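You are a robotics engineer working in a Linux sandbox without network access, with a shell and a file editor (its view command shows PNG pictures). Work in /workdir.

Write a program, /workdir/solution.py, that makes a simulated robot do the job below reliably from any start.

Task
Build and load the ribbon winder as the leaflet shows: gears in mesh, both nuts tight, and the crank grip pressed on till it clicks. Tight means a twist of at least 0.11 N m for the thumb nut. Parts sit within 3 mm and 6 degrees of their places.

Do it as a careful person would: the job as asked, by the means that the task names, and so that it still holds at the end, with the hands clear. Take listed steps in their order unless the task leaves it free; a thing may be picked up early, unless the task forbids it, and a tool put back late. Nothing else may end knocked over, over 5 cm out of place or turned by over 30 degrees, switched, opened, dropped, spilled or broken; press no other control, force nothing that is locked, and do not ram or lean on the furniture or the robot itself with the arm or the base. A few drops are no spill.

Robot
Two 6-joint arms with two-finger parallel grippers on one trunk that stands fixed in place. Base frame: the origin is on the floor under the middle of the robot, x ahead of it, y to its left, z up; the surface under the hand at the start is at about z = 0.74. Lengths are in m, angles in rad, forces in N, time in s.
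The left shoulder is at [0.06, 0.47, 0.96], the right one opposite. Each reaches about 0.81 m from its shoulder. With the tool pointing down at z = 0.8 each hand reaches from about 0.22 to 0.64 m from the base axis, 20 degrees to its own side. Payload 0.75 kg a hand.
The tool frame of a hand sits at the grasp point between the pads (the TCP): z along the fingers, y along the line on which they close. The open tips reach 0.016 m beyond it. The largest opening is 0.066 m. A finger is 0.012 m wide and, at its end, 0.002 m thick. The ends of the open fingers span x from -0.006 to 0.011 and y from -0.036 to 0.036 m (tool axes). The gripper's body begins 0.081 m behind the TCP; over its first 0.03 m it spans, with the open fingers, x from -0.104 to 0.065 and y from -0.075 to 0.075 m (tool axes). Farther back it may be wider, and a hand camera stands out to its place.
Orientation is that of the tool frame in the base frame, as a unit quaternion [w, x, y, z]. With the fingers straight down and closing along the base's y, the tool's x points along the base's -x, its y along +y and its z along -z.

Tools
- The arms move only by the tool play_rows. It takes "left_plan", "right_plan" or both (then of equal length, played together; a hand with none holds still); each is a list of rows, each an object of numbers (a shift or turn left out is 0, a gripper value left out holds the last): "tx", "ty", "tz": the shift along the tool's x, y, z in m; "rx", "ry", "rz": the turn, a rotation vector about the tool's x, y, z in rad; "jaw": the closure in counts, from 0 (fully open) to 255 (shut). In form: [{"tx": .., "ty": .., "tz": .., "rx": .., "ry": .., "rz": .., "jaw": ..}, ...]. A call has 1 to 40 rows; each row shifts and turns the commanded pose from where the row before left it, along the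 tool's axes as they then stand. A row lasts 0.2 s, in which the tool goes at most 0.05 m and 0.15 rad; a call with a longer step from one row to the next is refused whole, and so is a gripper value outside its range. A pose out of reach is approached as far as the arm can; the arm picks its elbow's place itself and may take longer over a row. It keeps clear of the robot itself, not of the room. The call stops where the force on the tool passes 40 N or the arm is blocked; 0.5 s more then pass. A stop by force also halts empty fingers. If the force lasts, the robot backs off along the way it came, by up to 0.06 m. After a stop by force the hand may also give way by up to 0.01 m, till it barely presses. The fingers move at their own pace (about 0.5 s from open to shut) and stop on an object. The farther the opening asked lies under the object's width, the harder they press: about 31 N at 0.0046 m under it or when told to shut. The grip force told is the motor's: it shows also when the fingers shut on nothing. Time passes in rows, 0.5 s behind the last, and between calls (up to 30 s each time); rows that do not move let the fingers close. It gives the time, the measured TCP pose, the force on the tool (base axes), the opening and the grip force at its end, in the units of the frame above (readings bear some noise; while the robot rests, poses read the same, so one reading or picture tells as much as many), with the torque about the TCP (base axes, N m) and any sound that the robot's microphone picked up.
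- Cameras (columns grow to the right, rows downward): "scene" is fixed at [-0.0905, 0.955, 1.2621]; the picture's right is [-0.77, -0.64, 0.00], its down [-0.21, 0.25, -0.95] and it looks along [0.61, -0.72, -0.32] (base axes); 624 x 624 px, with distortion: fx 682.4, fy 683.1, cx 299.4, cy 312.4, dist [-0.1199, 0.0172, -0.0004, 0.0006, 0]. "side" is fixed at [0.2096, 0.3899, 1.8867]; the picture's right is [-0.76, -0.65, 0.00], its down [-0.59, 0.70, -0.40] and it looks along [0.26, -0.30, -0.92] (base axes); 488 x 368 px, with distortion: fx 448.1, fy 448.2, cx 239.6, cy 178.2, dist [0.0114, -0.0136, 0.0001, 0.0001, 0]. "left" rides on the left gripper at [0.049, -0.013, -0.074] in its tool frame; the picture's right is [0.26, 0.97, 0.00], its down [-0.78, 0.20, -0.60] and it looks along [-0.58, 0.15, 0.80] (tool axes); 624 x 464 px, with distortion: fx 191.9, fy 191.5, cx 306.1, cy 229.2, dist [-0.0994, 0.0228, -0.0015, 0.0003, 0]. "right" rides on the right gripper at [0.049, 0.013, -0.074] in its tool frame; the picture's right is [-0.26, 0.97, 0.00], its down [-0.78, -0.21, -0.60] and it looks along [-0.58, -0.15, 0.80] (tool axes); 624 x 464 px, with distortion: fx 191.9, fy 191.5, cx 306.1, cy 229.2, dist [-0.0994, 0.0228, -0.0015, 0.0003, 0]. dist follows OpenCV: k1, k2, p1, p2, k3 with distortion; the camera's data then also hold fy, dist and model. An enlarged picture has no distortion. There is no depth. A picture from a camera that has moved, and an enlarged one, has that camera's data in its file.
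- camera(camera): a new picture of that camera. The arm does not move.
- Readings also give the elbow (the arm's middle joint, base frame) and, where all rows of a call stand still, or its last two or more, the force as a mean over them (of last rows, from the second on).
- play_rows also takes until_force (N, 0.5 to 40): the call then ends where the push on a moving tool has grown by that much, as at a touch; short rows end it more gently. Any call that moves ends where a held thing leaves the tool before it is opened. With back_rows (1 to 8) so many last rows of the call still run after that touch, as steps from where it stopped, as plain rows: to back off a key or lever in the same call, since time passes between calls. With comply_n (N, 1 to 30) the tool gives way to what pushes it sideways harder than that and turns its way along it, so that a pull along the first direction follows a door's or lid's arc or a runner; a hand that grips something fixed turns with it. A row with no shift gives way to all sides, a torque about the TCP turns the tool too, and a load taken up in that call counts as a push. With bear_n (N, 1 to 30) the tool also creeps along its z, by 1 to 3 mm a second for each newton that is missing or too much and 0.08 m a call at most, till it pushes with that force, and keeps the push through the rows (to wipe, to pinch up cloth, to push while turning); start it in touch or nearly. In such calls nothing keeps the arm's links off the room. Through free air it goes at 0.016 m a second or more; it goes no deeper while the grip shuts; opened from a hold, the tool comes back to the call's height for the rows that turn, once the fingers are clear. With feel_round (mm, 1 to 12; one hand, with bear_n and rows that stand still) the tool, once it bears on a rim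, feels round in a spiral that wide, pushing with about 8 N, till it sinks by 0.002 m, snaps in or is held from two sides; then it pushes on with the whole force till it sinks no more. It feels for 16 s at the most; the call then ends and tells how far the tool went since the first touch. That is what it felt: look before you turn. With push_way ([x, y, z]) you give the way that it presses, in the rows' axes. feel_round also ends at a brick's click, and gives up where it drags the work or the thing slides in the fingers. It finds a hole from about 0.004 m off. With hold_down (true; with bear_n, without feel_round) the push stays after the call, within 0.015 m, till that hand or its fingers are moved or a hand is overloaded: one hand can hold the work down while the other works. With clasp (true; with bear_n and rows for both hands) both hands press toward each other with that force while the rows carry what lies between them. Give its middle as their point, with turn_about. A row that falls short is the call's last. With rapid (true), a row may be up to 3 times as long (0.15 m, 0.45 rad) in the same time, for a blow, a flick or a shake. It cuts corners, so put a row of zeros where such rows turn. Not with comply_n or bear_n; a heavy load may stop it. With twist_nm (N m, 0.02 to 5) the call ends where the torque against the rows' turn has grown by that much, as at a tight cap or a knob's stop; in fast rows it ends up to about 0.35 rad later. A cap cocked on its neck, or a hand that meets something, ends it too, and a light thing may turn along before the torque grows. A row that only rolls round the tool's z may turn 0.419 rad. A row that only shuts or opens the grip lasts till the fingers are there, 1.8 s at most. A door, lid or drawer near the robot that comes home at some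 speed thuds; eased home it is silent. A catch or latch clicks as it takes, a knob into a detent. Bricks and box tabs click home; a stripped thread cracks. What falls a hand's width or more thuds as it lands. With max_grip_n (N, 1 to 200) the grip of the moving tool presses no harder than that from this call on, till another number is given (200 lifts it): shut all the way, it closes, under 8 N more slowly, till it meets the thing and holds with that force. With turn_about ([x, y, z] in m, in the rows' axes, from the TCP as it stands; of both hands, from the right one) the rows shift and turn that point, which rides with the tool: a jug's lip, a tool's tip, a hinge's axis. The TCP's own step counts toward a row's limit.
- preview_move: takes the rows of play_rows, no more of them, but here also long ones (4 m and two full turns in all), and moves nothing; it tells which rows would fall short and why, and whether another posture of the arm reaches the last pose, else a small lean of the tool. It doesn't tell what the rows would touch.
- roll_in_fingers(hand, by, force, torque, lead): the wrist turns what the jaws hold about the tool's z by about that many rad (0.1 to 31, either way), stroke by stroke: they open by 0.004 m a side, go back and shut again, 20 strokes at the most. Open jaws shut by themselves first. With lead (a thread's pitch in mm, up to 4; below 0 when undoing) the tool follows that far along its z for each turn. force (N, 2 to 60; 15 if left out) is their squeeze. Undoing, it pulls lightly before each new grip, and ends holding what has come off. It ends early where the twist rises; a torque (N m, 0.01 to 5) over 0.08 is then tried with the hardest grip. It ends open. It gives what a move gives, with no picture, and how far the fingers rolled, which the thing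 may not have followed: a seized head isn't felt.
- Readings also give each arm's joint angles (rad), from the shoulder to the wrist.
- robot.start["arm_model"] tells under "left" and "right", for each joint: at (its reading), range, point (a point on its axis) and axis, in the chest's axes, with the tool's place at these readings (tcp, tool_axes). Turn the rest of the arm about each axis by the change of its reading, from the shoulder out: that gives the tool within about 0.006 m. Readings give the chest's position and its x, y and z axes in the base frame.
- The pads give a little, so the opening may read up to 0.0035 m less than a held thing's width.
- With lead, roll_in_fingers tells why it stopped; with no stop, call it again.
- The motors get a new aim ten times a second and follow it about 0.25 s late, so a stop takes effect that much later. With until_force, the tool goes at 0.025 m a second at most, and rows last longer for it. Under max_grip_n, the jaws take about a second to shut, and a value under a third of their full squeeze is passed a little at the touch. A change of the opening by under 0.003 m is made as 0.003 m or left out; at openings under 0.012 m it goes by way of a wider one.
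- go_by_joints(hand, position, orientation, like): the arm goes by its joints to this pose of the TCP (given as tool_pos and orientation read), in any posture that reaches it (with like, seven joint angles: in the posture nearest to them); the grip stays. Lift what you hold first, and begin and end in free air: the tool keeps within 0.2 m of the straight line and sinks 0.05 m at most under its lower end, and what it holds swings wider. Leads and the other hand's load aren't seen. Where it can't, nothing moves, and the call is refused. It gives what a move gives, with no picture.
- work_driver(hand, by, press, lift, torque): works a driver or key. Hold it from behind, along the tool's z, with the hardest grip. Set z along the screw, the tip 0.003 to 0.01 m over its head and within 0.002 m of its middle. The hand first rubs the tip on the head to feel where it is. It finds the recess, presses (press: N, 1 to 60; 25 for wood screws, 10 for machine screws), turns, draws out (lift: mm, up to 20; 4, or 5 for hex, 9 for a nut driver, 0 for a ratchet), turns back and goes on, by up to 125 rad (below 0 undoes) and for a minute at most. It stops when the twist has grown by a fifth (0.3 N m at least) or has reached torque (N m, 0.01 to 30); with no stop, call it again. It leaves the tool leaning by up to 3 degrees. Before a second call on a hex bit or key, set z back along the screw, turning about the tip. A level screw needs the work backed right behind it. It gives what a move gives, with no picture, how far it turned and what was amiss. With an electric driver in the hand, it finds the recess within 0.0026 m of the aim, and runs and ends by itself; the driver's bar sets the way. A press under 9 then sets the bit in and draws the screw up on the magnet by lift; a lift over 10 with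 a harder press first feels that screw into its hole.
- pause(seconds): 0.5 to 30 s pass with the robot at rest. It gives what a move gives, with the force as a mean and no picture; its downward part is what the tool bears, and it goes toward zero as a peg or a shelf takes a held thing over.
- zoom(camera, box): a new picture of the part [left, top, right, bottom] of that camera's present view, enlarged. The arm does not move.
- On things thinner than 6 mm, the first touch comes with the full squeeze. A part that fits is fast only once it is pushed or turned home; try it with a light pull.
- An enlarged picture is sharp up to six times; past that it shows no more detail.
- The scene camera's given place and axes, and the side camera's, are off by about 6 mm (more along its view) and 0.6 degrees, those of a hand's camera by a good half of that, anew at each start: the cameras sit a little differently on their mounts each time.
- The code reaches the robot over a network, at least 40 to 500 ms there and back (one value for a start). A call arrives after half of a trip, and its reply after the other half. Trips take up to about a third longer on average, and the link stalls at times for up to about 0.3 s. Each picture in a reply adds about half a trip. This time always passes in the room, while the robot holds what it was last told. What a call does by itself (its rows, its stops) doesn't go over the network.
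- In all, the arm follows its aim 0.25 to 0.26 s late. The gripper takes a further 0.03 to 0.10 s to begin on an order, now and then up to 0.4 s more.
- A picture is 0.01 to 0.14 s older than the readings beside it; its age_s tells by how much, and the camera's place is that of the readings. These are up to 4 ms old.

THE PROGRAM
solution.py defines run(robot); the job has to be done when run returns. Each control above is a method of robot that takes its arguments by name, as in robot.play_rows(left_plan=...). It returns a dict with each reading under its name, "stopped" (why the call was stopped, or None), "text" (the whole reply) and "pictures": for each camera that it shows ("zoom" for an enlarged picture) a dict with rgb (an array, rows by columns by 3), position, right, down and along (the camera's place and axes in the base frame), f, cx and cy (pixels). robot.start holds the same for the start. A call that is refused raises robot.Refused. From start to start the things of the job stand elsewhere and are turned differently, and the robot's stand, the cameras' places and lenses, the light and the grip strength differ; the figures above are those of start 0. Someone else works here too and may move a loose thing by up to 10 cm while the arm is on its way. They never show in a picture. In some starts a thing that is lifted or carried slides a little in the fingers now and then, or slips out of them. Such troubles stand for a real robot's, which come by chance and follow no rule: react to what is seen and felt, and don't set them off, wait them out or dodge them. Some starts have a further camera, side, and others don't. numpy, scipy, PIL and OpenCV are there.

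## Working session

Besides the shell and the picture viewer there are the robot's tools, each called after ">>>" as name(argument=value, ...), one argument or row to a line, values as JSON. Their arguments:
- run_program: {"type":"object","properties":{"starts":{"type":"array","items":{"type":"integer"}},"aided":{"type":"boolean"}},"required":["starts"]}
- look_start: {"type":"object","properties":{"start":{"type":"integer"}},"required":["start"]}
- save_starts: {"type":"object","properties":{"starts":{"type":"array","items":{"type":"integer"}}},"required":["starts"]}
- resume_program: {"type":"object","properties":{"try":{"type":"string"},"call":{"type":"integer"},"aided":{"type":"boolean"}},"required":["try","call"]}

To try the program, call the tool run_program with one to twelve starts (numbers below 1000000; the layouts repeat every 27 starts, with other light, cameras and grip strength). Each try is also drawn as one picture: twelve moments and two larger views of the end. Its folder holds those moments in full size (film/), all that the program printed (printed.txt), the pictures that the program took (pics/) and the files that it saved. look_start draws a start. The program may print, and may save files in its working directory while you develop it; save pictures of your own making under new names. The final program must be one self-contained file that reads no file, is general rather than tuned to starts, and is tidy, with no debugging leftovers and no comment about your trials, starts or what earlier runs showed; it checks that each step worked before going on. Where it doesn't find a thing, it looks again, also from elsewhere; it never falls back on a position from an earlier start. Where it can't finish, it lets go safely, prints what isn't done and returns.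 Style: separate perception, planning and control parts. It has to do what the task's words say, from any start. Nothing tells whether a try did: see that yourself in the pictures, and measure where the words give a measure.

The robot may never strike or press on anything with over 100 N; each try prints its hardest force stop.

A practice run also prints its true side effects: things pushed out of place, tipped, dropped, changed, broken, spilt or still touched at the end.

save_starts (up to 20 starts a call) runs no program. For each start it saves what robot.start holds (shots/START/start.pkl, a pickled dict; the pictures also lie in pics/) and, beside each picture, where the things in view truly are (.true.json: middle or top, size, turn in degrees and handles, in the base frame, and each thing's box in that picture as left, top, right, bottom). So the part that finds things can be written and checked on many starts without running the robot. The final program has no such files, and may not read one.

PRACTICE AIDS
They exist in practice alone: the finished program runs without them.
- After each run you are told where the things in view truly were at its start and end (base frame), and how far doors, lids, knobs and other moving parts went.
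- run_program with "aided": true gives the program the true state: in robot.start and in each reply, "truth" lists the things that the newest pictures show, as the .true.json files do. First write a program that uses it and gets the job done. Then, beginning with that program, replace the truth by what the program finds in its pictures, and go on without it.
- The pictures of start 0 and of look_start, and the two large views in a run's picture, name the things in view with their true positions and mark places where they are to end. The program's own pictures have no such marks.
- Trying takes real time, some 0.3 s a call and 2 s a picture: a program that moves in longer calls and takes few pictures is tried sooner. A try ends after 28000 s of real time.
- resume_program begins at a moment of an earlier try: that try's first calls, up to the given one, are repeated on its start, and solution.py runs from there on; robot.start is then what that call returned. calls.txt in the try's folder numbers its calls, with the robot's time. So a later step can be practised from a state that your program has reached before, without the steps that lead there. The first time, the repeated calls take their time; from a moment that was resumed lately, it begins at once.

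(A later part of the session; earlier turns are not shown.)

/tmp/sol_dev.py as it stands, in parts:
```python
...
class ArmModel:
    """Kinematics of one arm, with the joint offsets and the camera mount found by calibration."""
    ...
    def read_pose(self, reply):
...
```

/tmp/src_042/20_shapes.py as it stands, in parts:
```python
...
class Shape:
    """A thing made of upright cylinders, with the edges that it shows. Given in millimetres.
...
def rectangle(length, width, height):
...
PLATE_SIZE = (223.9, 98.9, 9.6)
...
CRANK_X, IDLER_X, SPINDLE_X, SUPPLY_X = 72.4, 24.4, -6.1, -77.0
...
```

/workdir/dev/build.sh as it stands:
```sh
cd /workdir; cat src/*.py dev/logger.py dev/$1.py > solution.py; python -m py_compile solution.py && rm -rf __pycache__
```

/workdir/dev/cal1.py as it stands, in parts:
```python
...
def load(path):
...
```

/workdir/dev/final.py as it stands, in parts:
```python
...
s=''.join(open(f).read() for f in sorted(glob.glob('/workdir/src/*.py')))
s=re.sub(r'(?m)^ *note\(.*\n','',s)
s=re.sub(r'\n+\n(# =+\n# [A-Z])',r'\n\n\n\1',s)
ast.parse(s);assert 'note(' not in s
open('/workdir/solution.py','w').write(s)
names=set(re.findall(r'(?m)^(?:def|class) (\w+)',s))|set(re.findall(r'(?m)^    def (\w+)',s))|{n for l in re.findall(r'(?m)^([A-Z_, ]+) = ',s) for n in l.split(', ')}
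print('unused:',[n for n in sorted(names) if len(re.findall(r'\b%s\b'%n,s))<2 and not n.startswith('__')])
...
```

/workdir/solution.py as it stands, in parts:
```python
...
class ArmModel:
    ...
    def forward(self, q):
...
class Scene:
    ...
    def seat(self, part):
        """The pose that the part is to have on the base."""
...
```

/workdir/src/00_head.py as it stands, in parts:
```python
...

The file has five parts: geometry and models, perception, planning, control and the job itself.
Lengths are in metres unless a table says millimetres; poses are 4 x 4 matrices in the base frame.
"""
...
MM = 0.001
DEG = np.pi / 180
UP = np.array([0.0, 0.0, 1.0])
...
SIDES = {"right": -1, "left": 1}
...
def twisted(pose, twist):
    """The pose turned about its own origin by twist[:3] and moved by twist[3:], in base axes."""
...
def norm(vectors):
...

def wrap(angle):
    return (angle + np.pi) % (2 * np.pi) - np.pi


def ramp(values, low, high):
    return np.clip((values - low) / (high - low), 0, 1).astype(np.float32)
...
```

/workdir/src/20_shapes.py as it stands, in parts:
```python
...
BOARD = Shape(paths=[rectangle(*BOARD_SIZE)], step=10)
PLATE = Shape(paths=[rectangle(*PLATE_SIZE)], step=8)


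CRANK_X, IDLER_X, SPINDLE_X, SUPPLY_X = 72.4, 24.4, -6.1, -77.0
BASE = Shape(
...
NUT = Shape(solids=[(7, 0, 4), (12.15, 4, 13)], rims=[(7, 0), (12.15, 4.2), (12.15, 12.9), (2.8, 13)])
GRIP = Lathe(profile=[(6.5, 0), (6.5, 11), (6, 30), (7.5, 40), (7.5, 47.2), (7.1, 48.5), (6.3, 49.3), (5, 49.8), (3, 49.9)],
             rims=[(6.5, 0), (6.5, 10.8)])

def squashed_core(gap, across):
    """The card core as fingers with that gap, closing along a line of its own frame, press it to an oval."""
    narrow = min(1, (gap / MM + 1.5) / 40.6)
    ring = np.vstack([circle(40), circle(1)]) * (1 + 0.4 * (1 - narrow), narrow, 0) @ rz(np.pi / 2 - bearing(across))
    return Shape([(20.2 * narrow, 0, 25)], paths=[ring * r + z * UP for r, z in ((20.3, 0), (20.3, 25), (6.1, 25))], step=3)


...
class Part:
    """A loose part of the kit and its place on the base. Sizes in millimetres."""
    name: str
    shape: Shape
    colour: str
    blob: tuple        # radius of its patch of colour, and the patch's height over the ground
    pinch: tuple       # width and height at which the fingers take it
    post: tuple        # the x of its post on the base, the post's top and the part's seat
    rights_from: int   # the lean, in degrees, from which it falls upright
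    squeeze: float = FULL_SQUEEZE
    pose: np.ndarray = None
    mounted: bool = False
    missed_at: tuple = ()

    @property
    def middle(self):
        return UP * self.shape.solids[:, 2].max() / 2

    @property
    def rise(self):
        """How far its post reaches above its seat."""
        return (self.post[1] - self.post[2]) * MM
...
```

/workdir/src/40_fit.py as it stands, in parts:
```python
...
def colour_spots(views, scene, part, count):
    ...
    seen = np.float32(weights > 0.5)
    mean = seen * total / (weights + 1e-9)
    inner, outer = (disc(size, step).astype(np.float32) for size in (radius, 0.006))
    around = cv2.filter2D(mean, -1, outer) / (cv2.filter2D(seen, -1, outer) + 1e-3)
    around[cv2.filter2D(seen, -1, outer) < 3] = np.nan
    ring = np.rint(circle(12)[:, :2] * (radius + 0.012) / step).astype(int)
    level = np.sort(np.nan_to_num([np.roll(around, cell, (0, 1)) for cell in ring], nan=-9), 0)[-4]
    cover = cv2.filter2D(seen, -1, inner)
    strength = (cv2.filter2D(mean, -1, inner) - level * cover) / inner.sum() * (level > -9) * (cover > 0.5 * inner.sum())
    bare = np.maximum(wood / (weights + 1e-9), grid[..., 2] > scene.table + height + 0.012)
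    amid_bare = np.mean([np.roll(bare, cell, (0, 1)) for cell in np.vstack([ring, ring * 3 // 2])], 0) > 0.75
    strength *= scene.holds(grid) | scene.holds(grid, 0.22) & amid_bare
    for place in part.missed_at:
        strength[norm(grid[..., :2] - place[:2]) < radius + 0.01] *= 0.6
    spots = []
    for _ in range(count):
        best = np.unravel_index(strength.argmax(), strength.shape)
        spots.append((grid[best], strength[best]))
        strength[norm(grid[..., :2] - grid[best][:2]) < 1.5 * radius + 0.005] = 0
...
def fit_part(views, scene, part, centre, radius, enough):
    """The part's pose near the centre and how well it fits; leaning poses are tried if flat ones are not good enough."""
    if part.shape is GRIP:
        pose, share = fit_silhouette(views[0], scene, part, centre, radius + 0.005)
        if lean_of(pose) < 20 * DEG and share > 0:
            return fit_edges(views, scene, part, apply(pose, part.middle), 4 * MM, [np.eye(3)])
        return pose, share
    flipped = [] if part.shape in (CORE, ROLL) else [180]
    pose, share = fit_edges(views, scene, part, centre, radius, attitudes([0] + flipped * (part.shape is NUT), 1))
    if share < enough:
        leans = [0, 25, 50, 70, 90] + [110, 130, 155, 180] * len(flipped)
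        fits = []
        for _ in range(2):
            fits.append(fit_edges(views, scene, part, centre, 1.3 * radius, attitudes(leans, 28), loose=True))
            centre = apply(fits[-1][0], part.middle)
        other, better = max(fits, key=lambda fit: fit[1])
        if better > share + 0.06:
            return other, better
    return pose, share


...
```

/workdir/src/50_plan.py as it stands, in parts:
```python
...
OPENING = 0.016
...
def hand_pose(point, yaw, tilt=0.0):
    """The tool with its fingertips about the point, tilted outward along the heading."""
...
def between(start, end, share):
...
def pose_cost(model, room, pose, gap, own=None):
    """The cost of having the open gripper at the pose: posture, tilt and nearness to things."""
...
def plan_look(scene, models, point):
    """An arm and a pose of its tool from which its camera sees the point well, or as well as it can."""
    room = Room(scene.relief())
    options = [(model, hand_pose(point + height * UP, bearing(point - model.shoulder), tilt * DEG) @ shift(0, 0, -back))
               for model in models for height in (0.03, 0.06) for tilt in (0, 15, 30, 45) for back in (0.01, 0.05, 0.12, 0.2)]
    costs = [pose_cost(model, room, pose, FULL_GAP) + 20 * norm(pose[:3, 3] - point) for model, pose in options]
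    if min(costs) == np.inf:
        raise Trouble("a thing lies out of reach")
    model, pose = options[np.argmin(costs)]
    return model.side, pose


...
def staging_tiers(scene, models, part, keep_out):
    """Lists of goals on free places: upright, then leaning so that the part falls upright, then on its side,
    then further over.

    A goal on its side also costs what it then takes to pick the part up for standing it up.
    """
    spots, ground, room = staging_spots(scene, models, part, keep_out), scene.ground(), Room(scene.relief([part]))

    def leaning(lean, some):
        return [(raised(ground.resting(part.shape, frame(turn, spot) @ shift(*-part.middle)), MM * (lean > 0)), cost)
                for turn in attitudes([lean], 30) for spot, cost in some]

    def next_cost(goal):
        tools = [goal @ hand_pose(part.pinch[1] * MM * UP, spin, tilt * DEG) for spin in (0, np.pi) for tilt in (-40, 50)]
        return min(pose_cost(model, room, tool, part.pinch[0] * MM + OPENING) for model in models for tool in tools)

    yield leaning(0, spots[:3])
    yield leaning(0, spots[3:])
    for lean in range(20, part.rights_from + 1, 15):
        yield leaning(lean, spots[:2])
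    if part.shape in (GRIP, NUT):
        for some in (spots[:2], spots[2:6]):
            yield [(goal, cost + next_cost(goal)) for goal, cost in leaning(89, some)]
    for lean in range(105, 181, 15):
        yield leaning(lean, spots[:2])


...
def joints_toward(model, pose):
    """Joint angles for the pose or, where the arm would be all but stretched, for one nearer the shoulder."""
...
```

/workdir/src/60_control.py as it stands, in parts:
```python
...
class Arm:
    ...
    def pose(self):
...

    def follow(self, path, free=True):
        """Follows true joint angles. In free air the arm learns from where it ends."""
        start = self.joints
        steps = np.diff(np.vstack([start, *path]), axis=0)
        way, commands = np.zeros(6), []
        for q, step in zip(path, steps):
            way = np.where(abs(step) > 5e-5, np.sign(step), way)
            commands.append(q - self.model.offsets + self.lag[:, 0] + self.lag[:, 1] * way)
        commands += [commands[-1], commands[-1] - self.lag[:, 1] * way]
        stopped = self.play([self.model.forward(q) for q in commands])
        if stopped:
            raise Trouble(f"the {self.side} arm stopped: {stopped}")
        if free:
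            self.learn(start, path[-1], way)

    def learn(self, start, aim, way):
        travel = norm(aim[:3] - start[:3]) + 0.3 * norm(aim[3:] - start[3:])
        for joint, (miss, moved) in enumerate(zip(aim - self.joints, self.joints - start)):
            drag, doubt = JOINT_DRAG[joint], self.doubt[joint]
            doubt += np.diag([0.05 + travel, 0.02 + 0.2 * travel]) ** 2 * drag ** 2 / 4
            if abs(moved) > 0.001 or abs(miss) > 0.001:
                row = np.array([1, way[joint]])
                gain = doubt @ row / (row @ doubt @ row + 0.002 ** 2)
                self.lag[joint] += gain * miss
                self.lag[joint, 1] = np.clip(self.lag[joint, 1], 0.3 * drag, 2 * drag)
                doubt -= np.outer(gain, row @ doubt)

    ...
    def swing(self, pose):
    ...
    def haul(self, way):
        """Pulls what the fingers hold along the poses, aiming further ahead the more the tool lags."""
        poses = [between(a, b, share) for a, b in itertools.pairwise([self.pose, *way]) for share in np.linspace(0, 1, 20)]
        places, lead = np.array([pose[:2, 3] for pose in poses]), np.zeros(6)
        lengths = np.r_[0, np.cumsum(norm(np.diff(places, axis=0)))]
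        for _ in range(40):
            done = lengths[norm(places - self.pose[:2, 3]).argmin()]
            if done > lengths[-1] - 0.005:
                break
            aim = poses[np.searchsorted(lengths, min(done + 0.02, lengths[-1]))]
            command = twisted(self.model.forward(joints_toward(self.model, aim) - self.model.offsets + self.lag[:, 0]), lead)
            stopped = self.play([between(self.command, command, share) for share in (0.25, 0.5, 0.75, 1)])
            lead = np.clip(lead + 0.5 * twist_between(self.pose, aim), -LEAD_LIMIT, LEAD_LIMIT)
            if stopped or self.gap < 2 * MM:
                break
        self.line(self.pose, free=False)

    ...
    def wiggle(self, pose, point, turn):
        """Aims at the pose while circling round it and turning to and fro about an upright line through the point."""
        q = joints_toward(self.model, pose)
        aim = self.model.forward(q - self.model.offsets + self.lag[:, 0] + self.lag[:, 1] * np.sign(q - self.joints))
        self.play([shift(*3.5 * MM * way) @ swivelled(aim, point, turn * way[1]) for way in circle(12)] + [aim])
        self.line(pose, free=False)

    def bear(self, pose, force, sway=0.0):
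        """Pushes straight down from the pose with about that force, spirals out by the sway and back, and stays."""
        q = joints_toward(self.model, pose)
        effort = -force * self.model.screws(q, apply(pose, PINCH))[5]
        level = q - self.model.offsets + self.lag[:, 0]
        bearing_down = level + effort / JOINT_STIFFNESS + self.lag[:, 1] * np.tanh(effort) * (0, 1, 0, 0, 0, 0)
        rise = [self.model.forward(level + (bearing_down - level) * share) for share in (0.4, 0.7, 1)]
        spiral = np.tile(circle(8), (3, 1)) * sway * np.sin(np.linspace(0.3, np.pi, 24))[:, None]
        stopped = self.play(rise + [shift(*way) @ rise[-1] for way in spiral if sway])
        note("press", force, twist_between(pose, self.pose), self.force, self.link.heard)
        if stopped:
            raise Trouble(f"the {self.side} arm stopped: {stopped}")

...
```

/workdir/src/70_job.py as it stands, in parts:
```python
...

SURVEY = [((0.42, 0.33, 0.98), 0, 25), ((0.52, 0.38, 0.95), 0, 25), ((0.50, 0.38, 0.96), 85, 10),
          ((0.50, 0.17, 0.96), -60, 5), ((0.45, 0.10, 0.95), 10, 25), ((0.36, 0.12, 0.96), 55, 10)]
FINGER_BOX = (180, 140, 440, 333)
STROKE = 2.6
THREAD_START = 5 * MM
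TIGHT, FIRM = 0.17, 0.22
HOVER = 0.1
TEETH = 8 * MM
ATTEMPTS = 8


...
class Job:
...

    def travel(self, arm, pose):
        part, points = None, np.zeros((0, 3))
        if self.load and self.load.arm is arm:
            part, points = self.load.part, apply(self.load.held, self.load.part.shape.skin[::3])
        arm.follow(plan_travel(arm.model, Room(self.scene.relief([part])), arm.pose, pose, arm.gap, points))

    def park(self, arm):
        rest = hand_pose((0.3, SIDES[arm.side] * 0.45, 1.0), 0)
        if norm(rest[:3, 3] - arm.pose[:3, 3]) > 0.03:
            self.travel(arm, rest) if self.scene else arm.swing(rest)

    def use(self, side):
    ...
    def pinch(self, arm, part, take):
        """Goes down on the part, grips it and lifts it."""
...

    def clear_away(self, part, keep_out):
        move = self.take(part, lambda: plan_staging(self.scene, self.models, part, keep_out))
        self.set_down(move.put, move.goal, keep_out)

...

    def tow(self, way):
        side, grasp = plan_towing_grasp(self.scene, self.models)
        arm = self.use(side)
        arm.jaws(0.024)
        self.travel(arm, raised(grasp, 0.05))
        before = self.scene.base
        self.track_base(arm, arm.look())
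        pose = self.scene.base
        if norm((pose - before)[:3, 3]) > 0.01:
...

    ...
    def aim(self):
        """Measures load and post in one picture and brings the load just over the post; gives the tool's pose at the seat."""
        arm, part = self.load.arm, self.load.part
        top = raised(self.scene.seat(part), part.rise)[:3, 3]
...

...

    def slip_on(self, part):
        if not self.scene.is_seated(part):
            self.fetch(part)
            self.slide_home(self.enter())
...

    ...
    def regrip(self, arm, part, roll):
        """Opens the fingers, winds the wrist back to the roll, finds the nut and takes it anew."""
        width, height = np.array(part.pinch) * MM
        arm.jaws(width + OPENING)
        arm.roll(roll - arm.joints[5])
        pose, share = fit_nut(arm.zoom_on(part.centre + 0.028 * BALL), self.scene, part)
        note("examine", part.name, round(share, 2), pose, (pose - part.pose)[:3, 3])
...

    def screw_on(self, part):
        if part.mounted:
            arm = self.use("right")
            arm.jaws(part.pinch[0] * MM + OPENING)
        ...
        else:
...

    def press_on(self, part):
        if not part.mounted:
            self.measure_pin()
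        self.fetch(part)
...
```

```bash
cd /workdir && python - <<'E'
import re
def sub(f,a,b):
    f='src/'+f;s=open(f).read();assert s.count(a)==1,(f,a,s.count(a));open(f,'w').write(s.replace(a,b))
sub('00_head.py','''def wrap(angle):
    return (angle + np.pi) % (2 * np.pi) - np.pi


''','')
sub('20_shapes.py','''(7.1, 48.5), (6.3, 49.3), (5, 49.8), (3, 49.9)],
             rims=[(6.5, 0), (6.5, 10.8)])''','''(7.1, 48.5), (6.3, 49.3),
                      (5, 49.8), (3, 49.9)], rims=[(6.5, 0), (6.5, 10.8)])''')
sub('20_shapes.py','''    return Shape([(20.2 * narrow, 0, 25)], paths=[ring * r + z * UP for r, z in ((20.3, 0), (20.3, 25), (6.1, 25))], step=3)
''','''    rims = [ring * radius + height * UP for radius, height in ((20.3, 0), (20.3, 25), (6.1, 25))]
    return Shape([(20.2 * narrow, 0, 25)], paths=rims, step=3)
''')
sub('20_shapes.py','''PLATE = Shape(paths=[rectangle(*PLATE_SIZE)], step=8)


CRANK_X''','''PLATE = Shape(paths=[rectangle(*PLATE_SIZE)], step=8)

# The base's x runs from the supply post to the crank's stud.
CRANK_X''')
sub('20_shapes.py','''    missed_at: tuple = ()
''','''    missed_at: tuple = ()  # places where it was sought in vain
''')
sub('20_shapes.py','''    blob: tuple        # radius''','''    blob: tuple            # radius''')
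sub('20_shapes.py','''    pinch: tuple       # width''','''    pinch: tuple           # width''')
sub('20_shapes.py','''    post: tuple        # the x''','''    post: tuple            # the x''')
sub('20_shapes.py','''    rights_from: int   # the lean''','''    rights_from: int       # the lean''')
sub('40_fit.py','''    strength = (cv2.filter2D(mean, -1, inner) - level * cover) / inner.sum() * (level > -9) * (cover > 0.5 * inner.sum())
''','''    strength = (cv2.filter2D(mean, -1, inner) - level * cover) / inner.sum()
    strength *= (level > -9) & (cover > 0.5 * inner.sum())
''')
sub('40_fit.py','''leaning poses are tried if flat ones are not good enough."""''','''leaning poses are tried if flat ones fit poorly."""''')
sub('50_plan.py','''               for model in models for height in (0.03, 0.06) for tilt in (0, 15, 30, 45) for back in (0.01, 0.05, 0.12, 0.2)]
''','''               for model in models for height in (0.03, 0.06) for tilt in (0, 15, 30, 45)
               for back in (0.01, 0.05, 0.12, 0.2)]
''')
sub('50_plan.py','''        tools = [goal @ hand_pose(part.pinch[1] * MM * UP, spin, tilt * DEG) for spin in (0, np.pi) for tilt in (-40, 50)]
        return min(pose_cost(model, room, tool, part.pinch[0] * MM + OPENING) for model in models for tool in tools)
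''','''        width, height = np.array(part.pinch) * MM
        tools = [goal @ hand_pose(height * UP, spin, tilt * DEG) for spin in (0, np.pi) for tilt in (-40, 50)]
        return min(pose_cost(model, room, tool, width + OPENING) for model in models for tool in tools)
''')
sub('50_plan.py','''    """Lists of goals on free places: upright, then leaning so that the part falls upright, then on its side,
    then further over.

    A goal on its side also costs what it then takes to pick the part up for standing it up.
''','''    """Lists of goals on free places, the most wanted first.

    They have the part upright, then leaning so that it falls upright, then on its side, then further over.
    A goal on its side also costs what it then takes to pick the part up for standing it up.
''')
sub('60_control.py','''        poses = [between(a, b, share) for a, b in itertools.pairwise([self.pose, *way]) for share in np.linspace(0, 1, 20)]
''','''        legs = itertools.pairwise([self.pose, *way])
        poses = [between(start, end, share) for start, end in legs for share in np.linspace(0, 1, 20)]
''')
sub('60_control.py','''            command = twisted(self.model.forward(joints_toward(self.model, aim) - self.model.offsets + self.lag[:, 0]), lead)
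''','''            command = twisted(self.model.forward(self.at_rest(joints_toward(self.model, aim))), lead)
''')
sub('60_control.py','commands.append(q - self.model.offsets + self.lag[:, 0] + self.lag[:, 1] * way)','commands.append(self.at_rest(q) + self.lag[:, 1] * way)')
sub('60_control.py','aim = self.model.forward(q - self.model.offsets + self.lag[:, 0] + self.lag[:, 1] * np.sign(q - self.joints))','aim = self.model.forward(self.at_rest(q) + self.lag[:, 1] * np.sign(q - self.joints))')
sub('60_control.py','level = q - self.model.offsets + self.lag[:, 0]','level = self.at_rest(q)')
sub('60_control.py','''    def follow(self, path, free=True):''','''    def at_rest(self, q):
        """The command that holds the joints at these true angles."""
        return q - self.model.offsets + self.lag[:, 0]

    def follow(self, path, free=True):''')
sub('60_control.py','''    def learn(self, start, aim, way):
''','''    def learn(self, start, aim, way):
        """Updates each joint's sag and drag from how far it missed its aim."""
''')
sub('70_job.py','''        """Measures load and post in one picture and brings the load just over the post; gives the tool's pose at the seat."""
''','''        """Brings the load just over its post, as one picture shows both; gives the tool's pose at the seat."""
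''')
sub('70_job.py','''    def travel(self, arm, pose):
''','''    def travel(self, arm, pose):
        """Takes the hand, with what it holds, over the things on the table to the pose."""
''')
sub('70_job.py','''            self.travel(arm, rest) if self.scene else arm.swing(rest)
''','''            if self.scene:
                self.travel(arm, rest)
            else:
                arm.swing(rest)
''')
sub('70_job.py','''    def clear_away(self, part, keep_out):
''','''    def clear_away(self, part, keep_out):
        """Moves a part out of the area that keep_out tells."""
''')
sub('70_job.py','''    def tow(self, way):
''','''    def tow(self, way):
        """Pulls the base along the way by a bare post, and measures where it has got to."""
''')
sub('70_job.py','''    def slip_on(self, part):
''','''    def slip_on(self, part):
        """Fits a part that only slides onto its post."""
''')
sub('70_job.py','''    def screw_on(self, part):
''','''    def screw_on(self, part):
        """Starts a nut on its stud, runs it down stroke by stroke and tightens it."""
''')
sub('70_job.py','''    def press_on(self, part):
''','''    def press_on(self, part):
        """Sets the grip on the crank's pin and presses ever harder till it clicks."""
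''')
sub('70_job.py','''STROKE = 2.6
THREAD_START = 5 * MM
TIGHT, FIRM = 0.17, 0.22
HOVER = 0.1
TEETH = 8 * MM
ATTEMPTS = 8
''','''STROKE = 2.6                # the wrist's roll either way when it runs a nut down
THREAD_START = 5 * MM       # a nut's height over its seat when it meets the thread
TIGHT, FIRM = 0.17, 0.22    # N m, the wrist's friction included: the least twist accepted, and the twist aimed at
HOVER = 0.1                 # the height at which a part is brought over the base
TEETH = 8 * MM              # a gear's height over its seat when its teeth are clear of the others
ATTEMPTS = 8
''')
sub('70_job.py','''SURVEY = [''','''# Place, inward turn and tilt of the left hand for each picture of its half of the table; the right mirrors it.
SURVEY = [''')
sub('00_head.py','''The file has five parts: geometry and models, perception, planning, control and the job itself.
''','''The hand cameras calibrate the arms and find the parts. The base is pulled to where the hands reach it
from above, and the parts are fitted in the leaflet's order, each checked before the next.

The file has five parts: geometry and models, perception, planning, control and the job itself.
''')
E
python dev/final.py; grep -n '#' solution.py | grep -v '# ====' | cut -c1-150; sed -n '/^class Scene/,/^class View/p' solution.py | tail -22; grep -n 'MAP_AREA = ' -B6 solution.py
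```

```text
unused: ['run']
long: []
2341 lines
29:# A picture with nothing usable in it may also end a fit with one of the numeric errors.
34:# Geometry
124:# Model of an arm and its gripper
258:# Models of the things
393:# The base's x runs from the supply post to the crank's stud.
432:    blob: tuple            # radius of its patch of colour, and the patch's height over the ground
433:    pinch: tuple           # width and height at which the fingers take it
434:    post: tuple            # the x of its post on the base, the post's top and the part's seat
435:    rights_from: int       # the lean, in degrees, from which it falls upright
439:    missed_at: tuple = ()  # places where it was sought in vain
582:# Perception: pictures and edges
677:    rows: np.ndarray       # pixels that each point moves across its edge, per twist of the model
678:    misses: np.ndarray     # pixels from each point to the edge found
679:    weights: np.ndarray    # zero where no edge was found
737:# Perception: calibration of the arms on the fingers, the two boards and the base plate
870:# Perception: poses of things
1211:# Planning
1287:    pose: np.ndarray       # the tool's
1288:    swung: np.ndarray      # the part's, once the fingers are shut
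1289:    grasp: np.ndarray      # the tool's in the part's frame, but for a turn about the part's axis
1575:# Control
1797:# The job
1800:# Place, inward turn and tilt of the left hand for each picture of its half of the table; the right mirrors it.
1804:STROKE = 2.6                # the wrist's roll either way when it runs a nut down
1805:THREAD_START = 5 * MM       # a nut's height over its seat when it meets the thread
1806:TIGHT, FIRM = 0.17, 0.22    # N m, the wrist's friction included: the least twist accepted, and the twist aimed at
1807:HOVER = 0.1                 # the height at which a part is brought over the base
1808:TEETH = 8 * MM              # a gear's height over its seat when its teeth are clear of the others
1818:    held: np.ndarray       # the part's pose in the tool's frame
1835:    # ---- getting about ----
1857:    # ---- looking ----
1937:    # ---- handling ----
2060:    # ---- putting parts on their posts ----
2162:    # ---- the nuts ----
2238:    # ---- the crank grip ----
2268:    # ---- the whole ----
        return (inv(self.seat(part)) @ part.pose)[2, 3]

    def is_seated(self, part):
        return part.mounted and self.height(part) < 2.5 * MM

    def tow_post(self):
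        """The foot, in the base's frame, of a tall post that is still bare."""
        taken = any(part.mounted and part.shape is SPINDLE for part in self.parts)
        return np.array([SUPPLY_X if taken else SPINDLE_X, 0, 0]) * MM

    def move_base(self, pose):
        for part in self.parts:
            if part.mounted:
                part.pose = pose @ inv(self.base) @ part.pose
        self.base = pose


# ======================================================================================
# Perception: pictures and edges
# ======================================================================================

class View:
474-            Part("top flange", FLANGE, "blue", (27, 4), (22, 9), (SPINDLE_X, 85, 63), 80),
475-            Part("spindle nut", NUT, "yellow", (11, 9), (24.5, 5.5), (SPINDLE_X, 85, 76.5), 50),
476-            Part("crank nut", NUT, "yellow", (11, 9), (24.5, 5.5), (CRANK_X, 46.5, 37.5), 50),
477-            Part("crank grip", GRIP, "red", (12, 8), (14, 36), (CRANK_X, 35, 23), 0),
478-            Part("supply roll", ROLL, "red", (28, 22), (57, 15), (SUPPLY_X, 69, 38), 50, squeeze=6)]
479-
480:MAP_AREA = ((0.0, 0.92), (-0.8, 0.8))
```

```bash
cd /workdir && python - <<'E'
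s=open('src/25_scene.py').read()
open('src/25_scene.py','w').write('\n# ======================================================================================\n# Model of the scene\n# ======================================================================================\n'+s)
E
python dev/final.py && cp solution.py /tmp/final_a.py && sh dev/build.sh full
```

```text
unused: ['run']
long: []
2346 lines
```

>>> run_program(
  starts=[112,115,118,120,110,114],
  aided=true,
)

```text
start 112: the program ran to its end; ended at 1085 s after 591 calls; force stops 0; side effects: none; picture: runs/045_start112/film.png
truly, at the start (base frame, m): winder base middle [0.527, 0.068, 0.783], turned 170.0 degrees; large gear middle [0.611, -0.187, 0.766], turned -90.0 degrees; small gear middle [0.556, -0.274, 0.763], turned 94.0 degrees; geared spindle middle [0.568, 0.232, 0.785], turned 149.0 degrees; empty core middle [0.495, 0.24, 0.766], turned -90.0 degrees; top flange middle [0.62, 0.345, 0.76], turned -90.0 degrees; supply roll middle [0.54, 0.338, 0.766], turned 12.0 degrees; thumb nut middle [0.554, -0.12, 0.76], turned -55.0 degrees; thumb nut middle [0.492, -0.192, 0.76], turned 151.0 degrees; crank grip middle [0.637, -0.075, 0.747], turned 152.0 degrees; spool board middle [0.555, 0.29, 0.747], turned -90.0 degrees; gear board middle [0.551, -0.232, 0.747], turned -90.0 degrees
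truly, at the end (base frame, m): winder base middle [0.391, -0.042, 0.783], turned -176.0 degrees; large gear middle [0.32, -0.047, 0.765], turned -102.0 degrees; small gear middle [0.368, -0.044, 0.762], turned 105.0 degrees; geared spindle middle [0.398, -0.041, 0.784], turned 122.0 degrees; empty core middle [0.398, -0.041, 0.79], turned -125.0 degrees; top flange middle [0.398, -0.04, 0.809], turned -146.0 degrees; supply roll middle [0.469, -0.035, 0.79], turned 16.0 degrees; thumb nut middle [0.32, -0.047, 0.784], turned 120.0 degrees; thumb nut middle [0.398, -0.041, 0.823], turned -37.0 degrees; crank grip middle [0.315, -0.068, 0.788], turned -5.0 degrees; hair clip box middle [0.31, -0.655, 0.756], turned -90.0 degrees; shipping label middle [0.415, -0.7, 0.815], turned -90.0 degrees; satin petal box middle [0.21, -0.655, 0.755], turned -91.0 degrees; label feeder middle [0.441, -0.7, 0.777], turned -90.0 degrees; spool board middle [0.555, 0.29, 0.747], turned -90.0 degrees; gear board middle [0.551, -0.232, 0.747], turned -90.0 degrees
The winder is built and loaded.

start 115: the program ran to its end; ended at 1224 s after 615 calls; force stops 0; side effects: none; picture: runs/045_start115/film.png
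truly, at the start (base frame, m): winder base middle [0.542, 0.015, 0.783], turned -118.0 degrees; large gear middle [0.613, -0.283, 0.766], turned -107.0 degrees; small gear middle [0.528, -0.299, 0.763], turned 73.0 degrees; geared spindle middle [0.584, 0.244, 0.785], turned -2.0 degrees; empty core middle [0.495, 0.24, 0.766], turned -90.0 degrees; top flange middle [0.62, 0.345, 0.76], turned -90.0 degrees; supply roll middle [0.548, 0.345, 0.766], turned 179.0 degrees; thumb nut middle [0.69, -0.189, 0.752], turned 59.0 degrees; thumb nut middle [0.51, -0.227, 0.76], turned 64.0 degrees; crank grip middle [0.392, -0.234, 0.747], turned 177.0 degrees; shipping label middle [0.415, -0.7, 0.815], turned -90.0 degrees; label feeder middle [0.441, -0.7, 0.777], turned -90.0 degrees; hair clip box middle [0.31, -0.655, 0.756], turned -90.0 degrees; satin petal box middle [0.21, -0.655, 0.755], turned -91.0 degrees; brown carton left wall middle [0.32, -0.89, 0.748], turned to 2.0 degrees (shut 90.0, open 0.0); brown carton left top flap middle [0.405, -0.89, 0.748], turned to 0.0 degrees (shut 90.0, open 0.0)
truly, at the end (base frame, m): winder base middle [0.376, -0.027, 0.783], turned -135.0 degrees; large gear middle [0.325, -0.078, 0.765], turned -77.0 degrees; small gear middle [0.36, -0.044, 0.762], turned 96.0 degrees; geared spindle middle [0.381, -0.023, 0.784], turned -28.0 degrees; empty core middle [0.382, -0.023, 0.79], turned -118.0 degrees; top flange middle [0.381, -0.023, 0.809], turned -127.0 degrees; supply roll middle [0.431, 0.028, 0.79], turned -148.0 degrees; thumb nut middle [0.325, -0.079, 0.784], turned -119.0 degrees; thumb nut middle [0.381, -0.023, 0.823], turned -107.0 degrees; crank grip middle [0.33, -0.099, 0.788], turned 101.0 degrees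; hair clip box middle [0.31, -0.655, 0.756], turned -90.0 degrees; shipping label middle [0.415, -0.7, 0.815], turned -90.0 degrees; satin petal box middle [0.21, -0.655, 0.755], turned -91.0 degrees; label feeder middle [0.441, -0.7, 0.777], turned -90.0 degrees; spool board middle [0.555, 0.29, 0.747], turned -90.0 degrees; gear board middle [0.548, -0.245, 0.747], turned -91.0 degrees
truly, parts that move: brown carton left wall turns from 90 (shut) to 0 (open) degrees: 2 at the start, 2 to 2 on the way, 2 at the end; brown carton left top flap turns from 90 (shut) to 0 (open) degrees: 0 at the start, 0 to 0 on the way, 0 at the end
crank nut, attempt 1: the crank nut was missed
crank nut, attempt 2: the crank nut was missed
crank nut, attempt 3: the crank nut was missed
The winder is built and loaded.

start 118: the program ran to its end; ended at 1296 s after 661 calls; force stops 0; side effects: none; picture: runs/045_start118/film.png
truly, at the start (base frame, m): winder base middle [0.546, 0.013, 0.783], turned 108.0 degrees; large gear middle [0.582, -0.212, 0.766], turned 95.0 degrees; small gear middle [0.62, -0.31, 0.763], turned -90.0 degrees; geared spindle middle [0.612, 0.234, 0.785], turned -98.0 degrees; empty core middle [0.532, 0.24, 0.766], turned 65.0 degrees; top flange middle [0.591, 0.341, 0.76], turned 50.0 degrees; supply roll middle [0.502, 0.354, 0.766], turned -98.0 degrees; thumb nut middle [0.466, -0.375, 0.75], turned -133.0 degrees; thumb nut middle [0.53, -0.287, 0.76], turned 176.0 degrees; crank grip middle [0.702, -0.385, 0.747], turned 121.0 degrees; spool board middle [0.555, 0.292, 0.747], turned -98.0 degrees
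truly, at the end (base frame, m): winder base middle [0.292, -0.045, 0.783], turned 129.0 degrees; large gear middle [0.247, 0.01, 0.765], turned 160.0 degrees; small gear middle [0.277, -0.027, 0.762], turned 28.0 degrees; geared spindle middle [0.297, -0.05, 0.784], turned -130.0 degrees; empty core middle [0.297, -0.051, 0.79], turned 28.0 degrees; top flange middle [0.297, -0.051, 0.809], turned 1.0 degrees; supply roll middle [0.342, -0.105, 0.79], turned -114.0 degrees; thumb nut middle [0.246, 0.011, 0.784], turned 9.0 degrees; thumb nut middle [0.296, -0.05, 0.823], turned 8.0 degrees; crank grip middle [0.226, 0.018, 0.788], turned 62.0 degrees; hair clip box middle [0.31, -0.655, 0.756], turned -90.0 degrees; shipping label middle [0.415, -0.7, 0.815], turned -90.0 degrees; satin petal box middle [0.21, -0.655, 0.755], turned -91.0 degrees; label feeder middle [0.441, -0.7, 0.777], turned -90.0 degrees; spool board middle [0.555, 0.292, 0.747], turned -98.0 degrees; gear board middle [0.555, -0.25, 0.747], turned -90.0 degrees
small gear, attempt 1: the small gear does not sit in its place
The winder is built and loaded.

start 120: the program ran to its end; ended at 1184 s after 622 calls; force stops 0; side effects: none; picture: runs/045_start120/film.png
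truly, at the start (base frame, m): winder base middle [0.591, -0.077, 0.783], turned 41.0 degrees; large gear middle [0.663, -0.319, 0.766], turned -2.0 degrees; small gear middle [0.554, -0.389, 0.763], turned 103.0 degrees; geared spindle middle [0.633, 0.126, 0.785], turned 134.0 degrees; empty core middle [0.545, 0.14, 0.766], turned -90.0 degrees; top flange middle [0.656, 0.223, 0.76], turned 17.0 degrees; supply roll middle [0.57, 0.238, 0.766], turned 163.0 degrees; thumb nut middle [0.531, -0.246, 0.76], turned 74.0 degrees; thumb nut middle [0.623, -0.398, 0.76], turned -33.0 degrees; crank grip middle [0.501, -0.316, 0.761], turned -126.0 degrees; spool board middle [0.605, 0.19, 0.747], turned -90.0 degrees; gear board middle [0.614, -0.346, 0.747], turned -96.0 degrees
truly, at the end (base frame, m): winder base middle [0.375, -0.096, 0.783], turned 37.0 degrees; large gear middle [0.432, -0.053, 0.765], turned 30.0 degrees; small gear middle [0.394, -0.081, 0.762], turned 153.0 degrees; geared spindle middle [0.369, -0.099, 0.784], turned 125.0 degrees; empty core middle [0.369, -0.1, 0.79], turned -105.0 degrees; top flange middle [0.369, -0.099, 0.809], turned -4.0 degrees; supply roll middle [0.313, -0.142, 0.79], turned 116.0 degrees; thumb nut middle [0.369, -0.1, 0.823], turned -102.0 degrees; thumb nut middle [0.432, -0.052, 0.784], turned 162.0 degrees; crank grip middle [0.451, -0.042, 0.788], turned -29.0 degrees; hair clip box middle [0.36, -0.755, 0.756], turned -90.0 degrees; satin petal box middle [0.26, -0.755, 0.755], turned -91.0 degrees; gear board middle [0.616, -0.346, 0.747], turned -97.0 degrees; shipping label middle [0.465, -0.8, 0.815], turned -90.0 degrees
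large gear, attempt 1: the right arm stopped: stopped in row 1 (right hand): the held thing left the tool; the commanded pose is now the measured one
crank nut, attempt 1: the right arm stopped: stopped in row 6 (right hand): the held thing left the tool; the commanded pose is now the measured one
The winder is built and loaded.

start 110: the program ran to its end; ended at 1132 s after 614 calls; force stops 0; side effects: none; picture: runs/045_start110/film.png
truly, at the start (base frame, m): winder base middle [0.622, 0.029, 0.783], turned -21.0 degrees; large gear middle [0.665, -0.246, 0.766], turned 9.0 degrees; small gear middle [0.551, -0.308, 0.763], turned 156.0 degrees; geared spindle middle [0.67, 0.24, 0.785], turned -90.0 degrees; empty core middle [0.58, 0.264, 0.766], turned -107.0 degrees; top flange middle [0.626, 0.34, 0.76], turned -21.0 degrees; supply roll middle [0.545, 0.345, 0.766], turned -90.0 degrees; thumb nut middle [0.537, -0.41, 0.747], turned 39.0 degrees; thumb nut middle [0.571, -0.249, 0.76], turned -61.0 degrees; crank grip middle [0.689, -0.101, 0.754], turned 97.0 degrees; shipping label middle [0.465, -0.7, 0.815], turned -90.0 degrees; hair clip box middle [0.36, -0.655, 0.756], turned -90.0 degrees; satin petal box middle [0.26, -0.655, 0.755], turned -91.0 degrees; label feeder middle [0.491, -0.7, 0.777], turned -90.0 degrees; brown carton left wall middle [0.37, -0.89, 0.748], turned to 2.0 degrees (shut 90.0, open 0.0); brown carton left bottom flap middle [0.285, -0.89, 0.748], turned to 0.0 degrees (shut 90.0, open 0.0)
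truly, at the end (base frame, m): winder base middle [0.354, -0.04, 0.783], turned -13.0 degrees; large gear middle [0.424, -0.057, 0.765], turned 29.0 degrees; small gear middle [0.378, -0.046, 0.762], turned 147.0 degrees; geared spindle middle [0.348, -0.039, 0.784], turned -99.0 degrees; empty core middle [0.348, -0.039, 0.79], turned -158.0 degrees; top flange middle [0.348, -0.038, 0.809], turned -73.0 degrees; supply roll middle [0.279, -0.022, 0.79], turned -128.0 degrees; thumb nut middle [0.348, -0.039, 0.823], turned -130.0 degrees; thumb nut middle [0.425, -0.057, 0.784], turned 120.0 degrees; crank grip middle [0.443, -0.047, 0.788], turned -49.0 degrees; satin petal box middle [0.26, -0.655, 0.755], turned -91.0 degrees; hair clip box middle [0.36, -0.655, 0.756], turned -90.0 degrees; shipping label middle [0.465, -0.7, 0.815], turned -90.0 degrees; label feeder middle [0.491, -0.7, 0.777], turned -90.0 degrees; spool board middle [0.605, 0.29, 0.747], turned -90.0 degrees
truly, parts that move: brown carton left wall turns from 90 (shut) to 0 (open) degrees: 2 at the start, 2 to 2 on the way, 2 at the end; brown carton left bottom flap turns from 90 (shut) to 0 (open) degrees: 0 at the start, 0 to 0 on the way, 0 at the end
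The winder is built and loaded.

start 114: the program ran to its end; ended at 1194 s after 591 calls; force stops 0; side effects: none; picture: runs/045_start114/film.png
truly, at the start (base frame, m): winder base middle [0.546, 0.012, 0.783], turned 117.0 degrees; large gear middle [0.613, -0.189, 0.766], turned 132.0 degrees; small gear middle [0.617, -0.29, 0.763], turned -167.0 degrees; geared spindle middle [0.597, 0.23, 0.785], turned 20.0 degrees; empty core middle [0.495, 0.265, 0.766], turned -17.0 degrees; top flange middle [0.62, 0.345, 0.76], turned -90.0 degrees; supply roll middle [0.495, 0.345, 0.766], turned -90.0 degrees; thumb nut middle [0.716, -0.331, 0.747], turned 29.0 degrees; thumb nut middle [0.536, -0.283, 0.76], turned 63.0 degrees; crank grip middle [0.419, -0.297, 0.758], turned 162.0 degrees; spool board middle [0.555, 0.29, 0.747], turned -90.0 degrees; gear board middle [0.555, -0.25, 0.747], turned -90.0 degrees
truly, at the end (base frame, m): winder base middle [0.313, -0.043, 0.783], turned 126.0 degrees; large gear middle [0.271, 0.016, 0.765], turned -134.0 degrees; small gear middle [0.299, -0.024, 0.762], turned -69.0 degrees; geared spindle middle [0.316, -0.049, 0.784], turned -5.0 degrees; empty core middle [0.316, -0.048, 0.79], turned -61.0 degrees; top flange middle [0.316, -0.048, 0.809], turned -141.0 degrees; supply roll middle [0.358, -0.107, 0.79], turned -108.0 degrees; thumb nut middle [0.317, -0.048, 0.823], turned -7.0 degrees; thumb nut middle [0.271, 0.015, 0.784], turned -99.0 degrees; crank grip middle [0.256, 0.0, 0.788], turned 86.0 degrees; hair clip box middle [0.31, -0.655, 0.756], turned -90.0 degrees; shipping label middle [0.415, -0.7, 0.815], turned -90.0 degrees; satin petal box middle [0.21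, -0.655, 0.755], turned -91.0 degrees; label feeder middle [0.441, -0.7, 0.777], turned -90.0 degrees; spool board middle [0.555, 0.29, 0.747], turned -90.0 degrees; gear board middle [0.555, -0.25, 0.747], turned -90.0 degrees
The winder is built and loaded.
```

```bash
cd /workdir; python dev/sum.py runs/045_* | sed 's/\( e\)\+/ e/g'; grep -A22 'done spindle nut' runs/045_start115/notes.txt | cut -c1-140; grep -B14 -A3 trouble runs/045_start118/notes.txt | cut -c1-120; cat > dev/tr.py <<'E'
import sys,pickle
L=pickle.load(open(sys.argv[1]+'/log.pkl','rb'));lo,hi=map(int,sys.argv[3:5]);n=0;last=None
for nm,a,r in L:
    if nm in('note','start'): continue
    n+=1;t=[(*t['centre'],t.get('yaw'),t.get('tilt')) for t in r.get('truth',[]) if t['name']==sys.argv[2]]
    if lo<=n<=hi and t and t!=last: print(n,*t);last=t
E
python dev/tr.py runs/045_start115 'thumb nut' 335 400
```

```text
045_start110 | gear@108 e E-6 z0.3 | gear@136 e E-8 z0.5 | spindle@177 e E-2 F-26 z1.2 | core@211 e E-6 z-0.8 | flange@246 e E-9 z-0.8 | nut@348 e P3 E-6 e W0.2233/18 z-1.7 | nut@458 e P3 E-6 e W0.1806/21 z-1.2 | grip@579 e E-3 F-13 P4 P0 P7 P0 | roll@611 e E-7 z-0.8 
045_start112 | gear@99 57:e0.10 e E-7 z0.5 | gear@124 e E-7 z0.4 | spindle@165 e E-6 z0.3 | core@200 e E-8 z1.2 | flange@231 e E-6 z-1.4 | nut@322 e P3 E-5 e W0.2269/9 z-1.9 | nut@444 e P3 E-5 e W0.2234/14 z-0.3 | grip@554 e E-6 P4 P0 P7 P0 | roll@588 e E-7 z-1.7 
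045_start114 | gear@90 e E-7 90:c0.42 z0.1 | gear@124 e E-7 z0.5 | spindle@162 e E-2 F-21 z0.4 | core@197 e E-7 z-0.1 | flange@229 e E-8 z0.3 | nut@358 233:e0.22 e P3 E-6 e W0.2239/13 z-1.9 | nut@465 e P3 E-6 e W0.2233/16 z-2.3 | grip@553 e E-7 P4 P0 P7 P0 | roll@588 e E-9 z1.2 
045_start115 | gear@97 e E-7 z0.4 | gear@122 e E-8 z0.1 | spindle@157 e E-2 F-13 z0.1 | core@190 e E-7 z-0.6 | flange@230 e E-6 z-0.5 | nut@328 e P3 E-5 e W0.2236/12 z-0.8 | nut@500 e [340 crank nut was missed] 347:e0.46 [358 crank nut was missed] 365:e0.46 [375 crank nut was missed] e P3 E-5 e W0.2236/12 z-0.7 | grip@562 e E-2 F-11 P4 P0 P7 P0 P9 P0 | roll@612 566:e0.23 e E-8 z-0.7 
045_start118 | gear@104 62:e0.38 e E-8 z-0.4 | gear@196 e E-4 F-13 z4.6 [138 small gear does not sit in its place] e E-5 z0.3 | spindle@234 e E-8 z0.8 | core@269 e E-7 z-0.2 | flange@299 e E-7 z1.0 | nut@402 e P3 E-6 e W0.2533/15 z-1.1 | nut@498 e P3 E-6 e W0.2231/7 z-1.2 | grip@626 e E-6 P4 P0 P7 P0 | roll@658 e E-5 658:c0.38 z-2.4 
045_start120 | gear@114 [82 right arm stop row 1 (right hand): held thing l] e E-7 z0.1 | gear@151 e E-6 z-1.0 | spindle@194 e E-2 F-11 z-0.0 | core@225 e E-6 z-0.2 | flange@257 e E-7 z-0.7 | nut@355 e P3 E-6 e W0.2057/21 z-0.4 | nut@496 e [371 right arm stop row 6 (right hand): held thing l] 378:c0.24 z-1.2 e P3 E-7 e W0.2103/21 z-1.4 | grip@562 e E-8 P4 P0 P7 P0 | roll@619 e E-7 z-0.6 
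328 done spindle nut 646.6 (0.69, -0.189, 0.752, 59.0, 56) (0.381, -0.019, 0.823, -109.0, 0)
328 state spindle_nut
331 examine crank nut 0.59 <685.1 -190.2 764.4 y-0 l131.4>
338 take crank nut (-0.0 -0.2 0.0|0.2 -0.0 -0.3) 0.0245 0.0405 <671.9 -190.1 772.7 y177 l128.6>
340 gap 0
340 trouble the crank nut was missed
344 base 0.66 <375.8 -29.0 742.2 y-137 l0.5>
347 examine crank nut 0.46 <679.5 -187.8 747.2 y0 l30.0>
355 take crank nut (0.1 0.3 -0.0|-1.5 -0.1 -4.8) 0.0245 0.0405 <683.4 -189.8 769.0 y-173 l153.4>
358 gap 0
358 trouble the crank nut was missed
362 base 0.63 <375.6 -28.6 742.2 y-137 l0.6>
365 examine crank nut 0.46 <687.0 -177.3 762.0 y0 l124.5>
373 take crank nut (-0.0 -0.2 -0.1|0.5 -0.8 0.3) 0.0245 0.0405 <673.8 -177.1 771.0 y178 l130.5>
375 gap 0
375 trouble the crank nut was missed
379 base 0.64 <375.6 -28.7 742.3 y-137 l0.5>
382 examine crank nut 0.69 <724.9 -178.0 740.3 y-0 l11.7>
385 examine crank nut 0.68 <724.4 -177.6 740.4 y-1 l11.1>
394 take crank nut (-0.2 0.2 -0.2|0.3 -2.3 -0.5) 0.0245 0.0405 <717.8 -181.8 762.3 y-174 l135.8>
397 gap 0.0237
400 held crank nut 0.75 <473.5 -239.9 783.9 y-71 l4.1>
413 examine crank nut 0.65 <468.1 -230.2 752.9 y-0 l0.1>
107 examine small gear 0.75 <622.3 -309.7 753.2 y-0 l0.2>
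116 take small gear (-0.0 -0.2 -0.0|1.4 0.3 4.1) 0.016 0.032 <623.4 -309.5 782.1 y-168 l170.2>
118 gap 0.0146
121 held small gear 0.71 <287.8 -22.7 845.0 y104 l2.1>
122 base 0.71 <301.3 -42.0 741.6 y128 l0.3> (0.1 -0.3 -0.2|0.5 0.1 0.9)
124 held small gear 0.7 <288.6 -22.2 779.8 y104 l0.8>
124 base 0.78 <301.1 -42.0 740.8 y128 l0.3> (-0.1 -0.0 0.0|-0.1 0.1 -0.8)
129 offer [-0.2 0.9 2.4]
131 entry -3.916 [-0.9 -0.8 0.3]
132 felt -12.84 [-3.2 -2.7 -0.7]
133 slide [0.9 -1.2 2.9] [-2.0 -1.4 7.1]
135 slide [1.3 -1.0 0.7] [-1.1 -2.3 6.4]
138 base 0.75 <301.3 -42.5 740.7 y128 l0.2> (0.0 -0.1 -0.1|0.1 -0.5 -0.0)
138 check small gear 0.53 <286.8 -23.5 758.3 y128 l1.2> <-0.6 -0.0 4.6 y0 l1.2>
138 trouble the small gear does not sit in its place
142 base 0.65 <300.7 -42.2 741.4 y128 l0.4>
163 examine small gear 0.51 <287.4 -22.0 752.8 y0 l0.1>
167 take small gear (0.1 0.2 0.0|-0.2 0.6 -1.7) 0.016 0.032 <289.1 -25.1 781.3 y120 l179.9>
335 (0.69, -0.189, 0.752, 59.0, 56) (0.381, -0.019, 0.823, -109.0, 0)
340 (0.693, -0.183, 0.749, 31.0, 33) (0.381, -0.019, 0.823, -109.0, 0)
341 (0.693, -0.183, 0.749, 31.0, 34) (0.381, -0.019, 0.823, -109.0, 0)
357 (0.692, -0.183, 0.749, 31.0, 33) (0.381, -0.019, 0.823, -109.0, 0)
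358 (0.726, -0.172, 0.748, 134.0, 13) (0.381, -0.019, 0.823, -109.0, 0)
397 (0.725, -0.171, 0.748, 135.0, 13) (0.381, -0.019, 0.823, -109.0, 0)
398 (0.719, -0.172, 0.748, 136.0, 12) (0.381, -0.019, 0.823, -109.0, 0)
399 (0.475, -0.233, 0.791, 64.0, 5) (0.381, -0.019, 0.823, -109.0, 0)
```

```bash
cd /workdir && cat > dev/wr.py <<'E'
from load import *
for path in sys.argv[1:]:
    L=pickle.load(open(path+'/log.pkl','rb'));M={h:ArmModel(h,L[0][2]) for h in SIDES};seq=[];free=[]
    for nm,a,r in L:
        if nm=='note' and a[0]=='stroke': free.append(a[2])
        if nm=='note' and a[0]=='wrench': print(path[5:],'free %.2f'%np.median(free),' '.join('%d'%round(100*t[0]) for t in seq),'| turned %.2f grip %.0f'%(seq[-1][1]-seq[0][1],seq[-1][2]),'base',seq[0][3],seq[-1][3],'nut',seq[0][4],seq[-1][4]);seq=[];free=[]
        if nm=='play_rows' and 'right_plan' in a and len(a['right_plan'])==2 and abs(a['right_plan'][0].get('rz',0)-.01)<1e-6 and len(a['right_plan'][0])==1:
            P=M['right'].read_pose(r);T=r.get('truth',[]);nuts=[t for t in T if t['name']=='thumb nut']
            seq.append((-np.array(r['right_ft_torque'])@P[:3,2],r['right_joint angles'][6],r['right_gripper_force'],[t['yaw'] for t in T if t['name']=='winder base'],min(nuts,key=lambda t:norm(t['centre']-P[:3,3]))['yaw'] if nuts else None))
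E
python dev/wr.py runs/045_*; cat dev/cases.py
```

```text
045_start110 free 0.03 12 12 11 14 20 17 15 16 16 13 19 22 17 20 18 23 19 22 25 | turned 0.35 grip 33 base [-11.0] [-11.0] nut -110.0 -128.0
045_start110 free 0.01 12 9 11 13 17 17 17 16 16 16 20 21 15 18 14 12 13 8 9 16 15 18 | turned 0.41 grip 33 base [-13.0] [-13.0] nut 131.0 120.0
045_start112 free 0.02 15 19 15 19 16 21 19 23 19 25 | turned 0.17 grip 33 base [-177.0] [-177.0] nut -29.0 -38.0
045_start112 free 0.05 12 16 12 15 16 16 18 16 20 17 20 19 22 22 22 | turned 0.27 grip 33 base [-176.0] [-176.0] nut 135.0 120.0
045_start114 free 0.03 9 9 10 16 10 17 17 19 17 18 21 20 25 23 | turned 0.25 grip 34 base [124.0] [124.0] nut 4.0 -9.0
045_start114 free 0.01 8 13 11 15 15 17 17 17 16 13 21 14 20 19 23 25 19 | turned 0.31 grip 34 base [126.0] [126.0] nut -82.0 -99.0
045_start115 free 0.01 18 13 21 17 14 21 16 21 19 17 26 20 20 | turned 0.24 grip 33 base [-136.0] [-136.0] nut -100.0 -109.0
045_start115 free 0.03 12 12 17 16 12 16 15 17 20 17 21 25 21 | turned 0.24 grip 33 base [-135.0] [-135.0] nut -108.0 -119.0
045_start118 free 0.02 18 15 14 14 14 19 23 19 17 21 21 18 17 25 23 28 | turned 0.29 grip 33 base [127.0] [127.0] nut 19.0 5.0
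045_start118 free 0.02 16 15 18 19 21 23 21 23 | turned 0.14 grip 33 base [129.0] [129.0] nut 17.0 9.0
045_start120 free 0.02 6 12 12 19 20 16 19 16 9 18 11 14 16 8 11 8 11 11 19 21 17 24 | turned 0.41 grip 23 base [38.0] [38.0] nut -95.0 -101.0
045_start120 free -0.00 12 22 18 22 16 19 22 21 20 14 18 13 23 17 20 15 9 15 9 6 10 6 | turned 0.42 grip 23 base [37.0] [37.0] nut 168.0 162.0
# every examine view of the aided runs, with scene and truth
from load import *
def scene_of(S):
    sc=Scene(S['boards'],S['base'])
    for p,(T,m) in zip(sc.parts,S['parts']): p.pose,p.mounted=T,m
    return sc
def cases(paths,names=None):
    for path in paths:
        M,V,poses,L=load_views(path);calls=np.cumsum([l[0] not in('note','start') for l in L])+n0(L)
        states=sorted((pickle.load(open(f,'rb')) for f in glob.glob(path+'/state_*.pkl')),key=lambda s:s['n'])
        for v in V:
            a=L[v.i+1][1] if v.i+1<len(L) and L[v.i+1][0]=='note' else None
            if not a or a[0]!='examine' or (names and not any(n in a[1] for n in names)): continue
            sc=scene_of([s for s in states if s['n']<=calls[v.i]][-1]);p=next(q for q in sc.parts if q.name==a[1])
            b=[x[1] for x in L[:v.i] if x[0]=='note' and x[1][0]=='base']
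            if b: sc.move_base(b[-1][2])
            c=apply(a[3],p.middle);T=[t for t in v.reply.get('truth',[]) if t['name']==('thumb nut' if p.shape is NUT else p.name)]
            t=min(T,key=lambda t:norm(t['centre']-c)) if T else None
            yield path[5:],calls[v.i],v,sc,p,a,t
```

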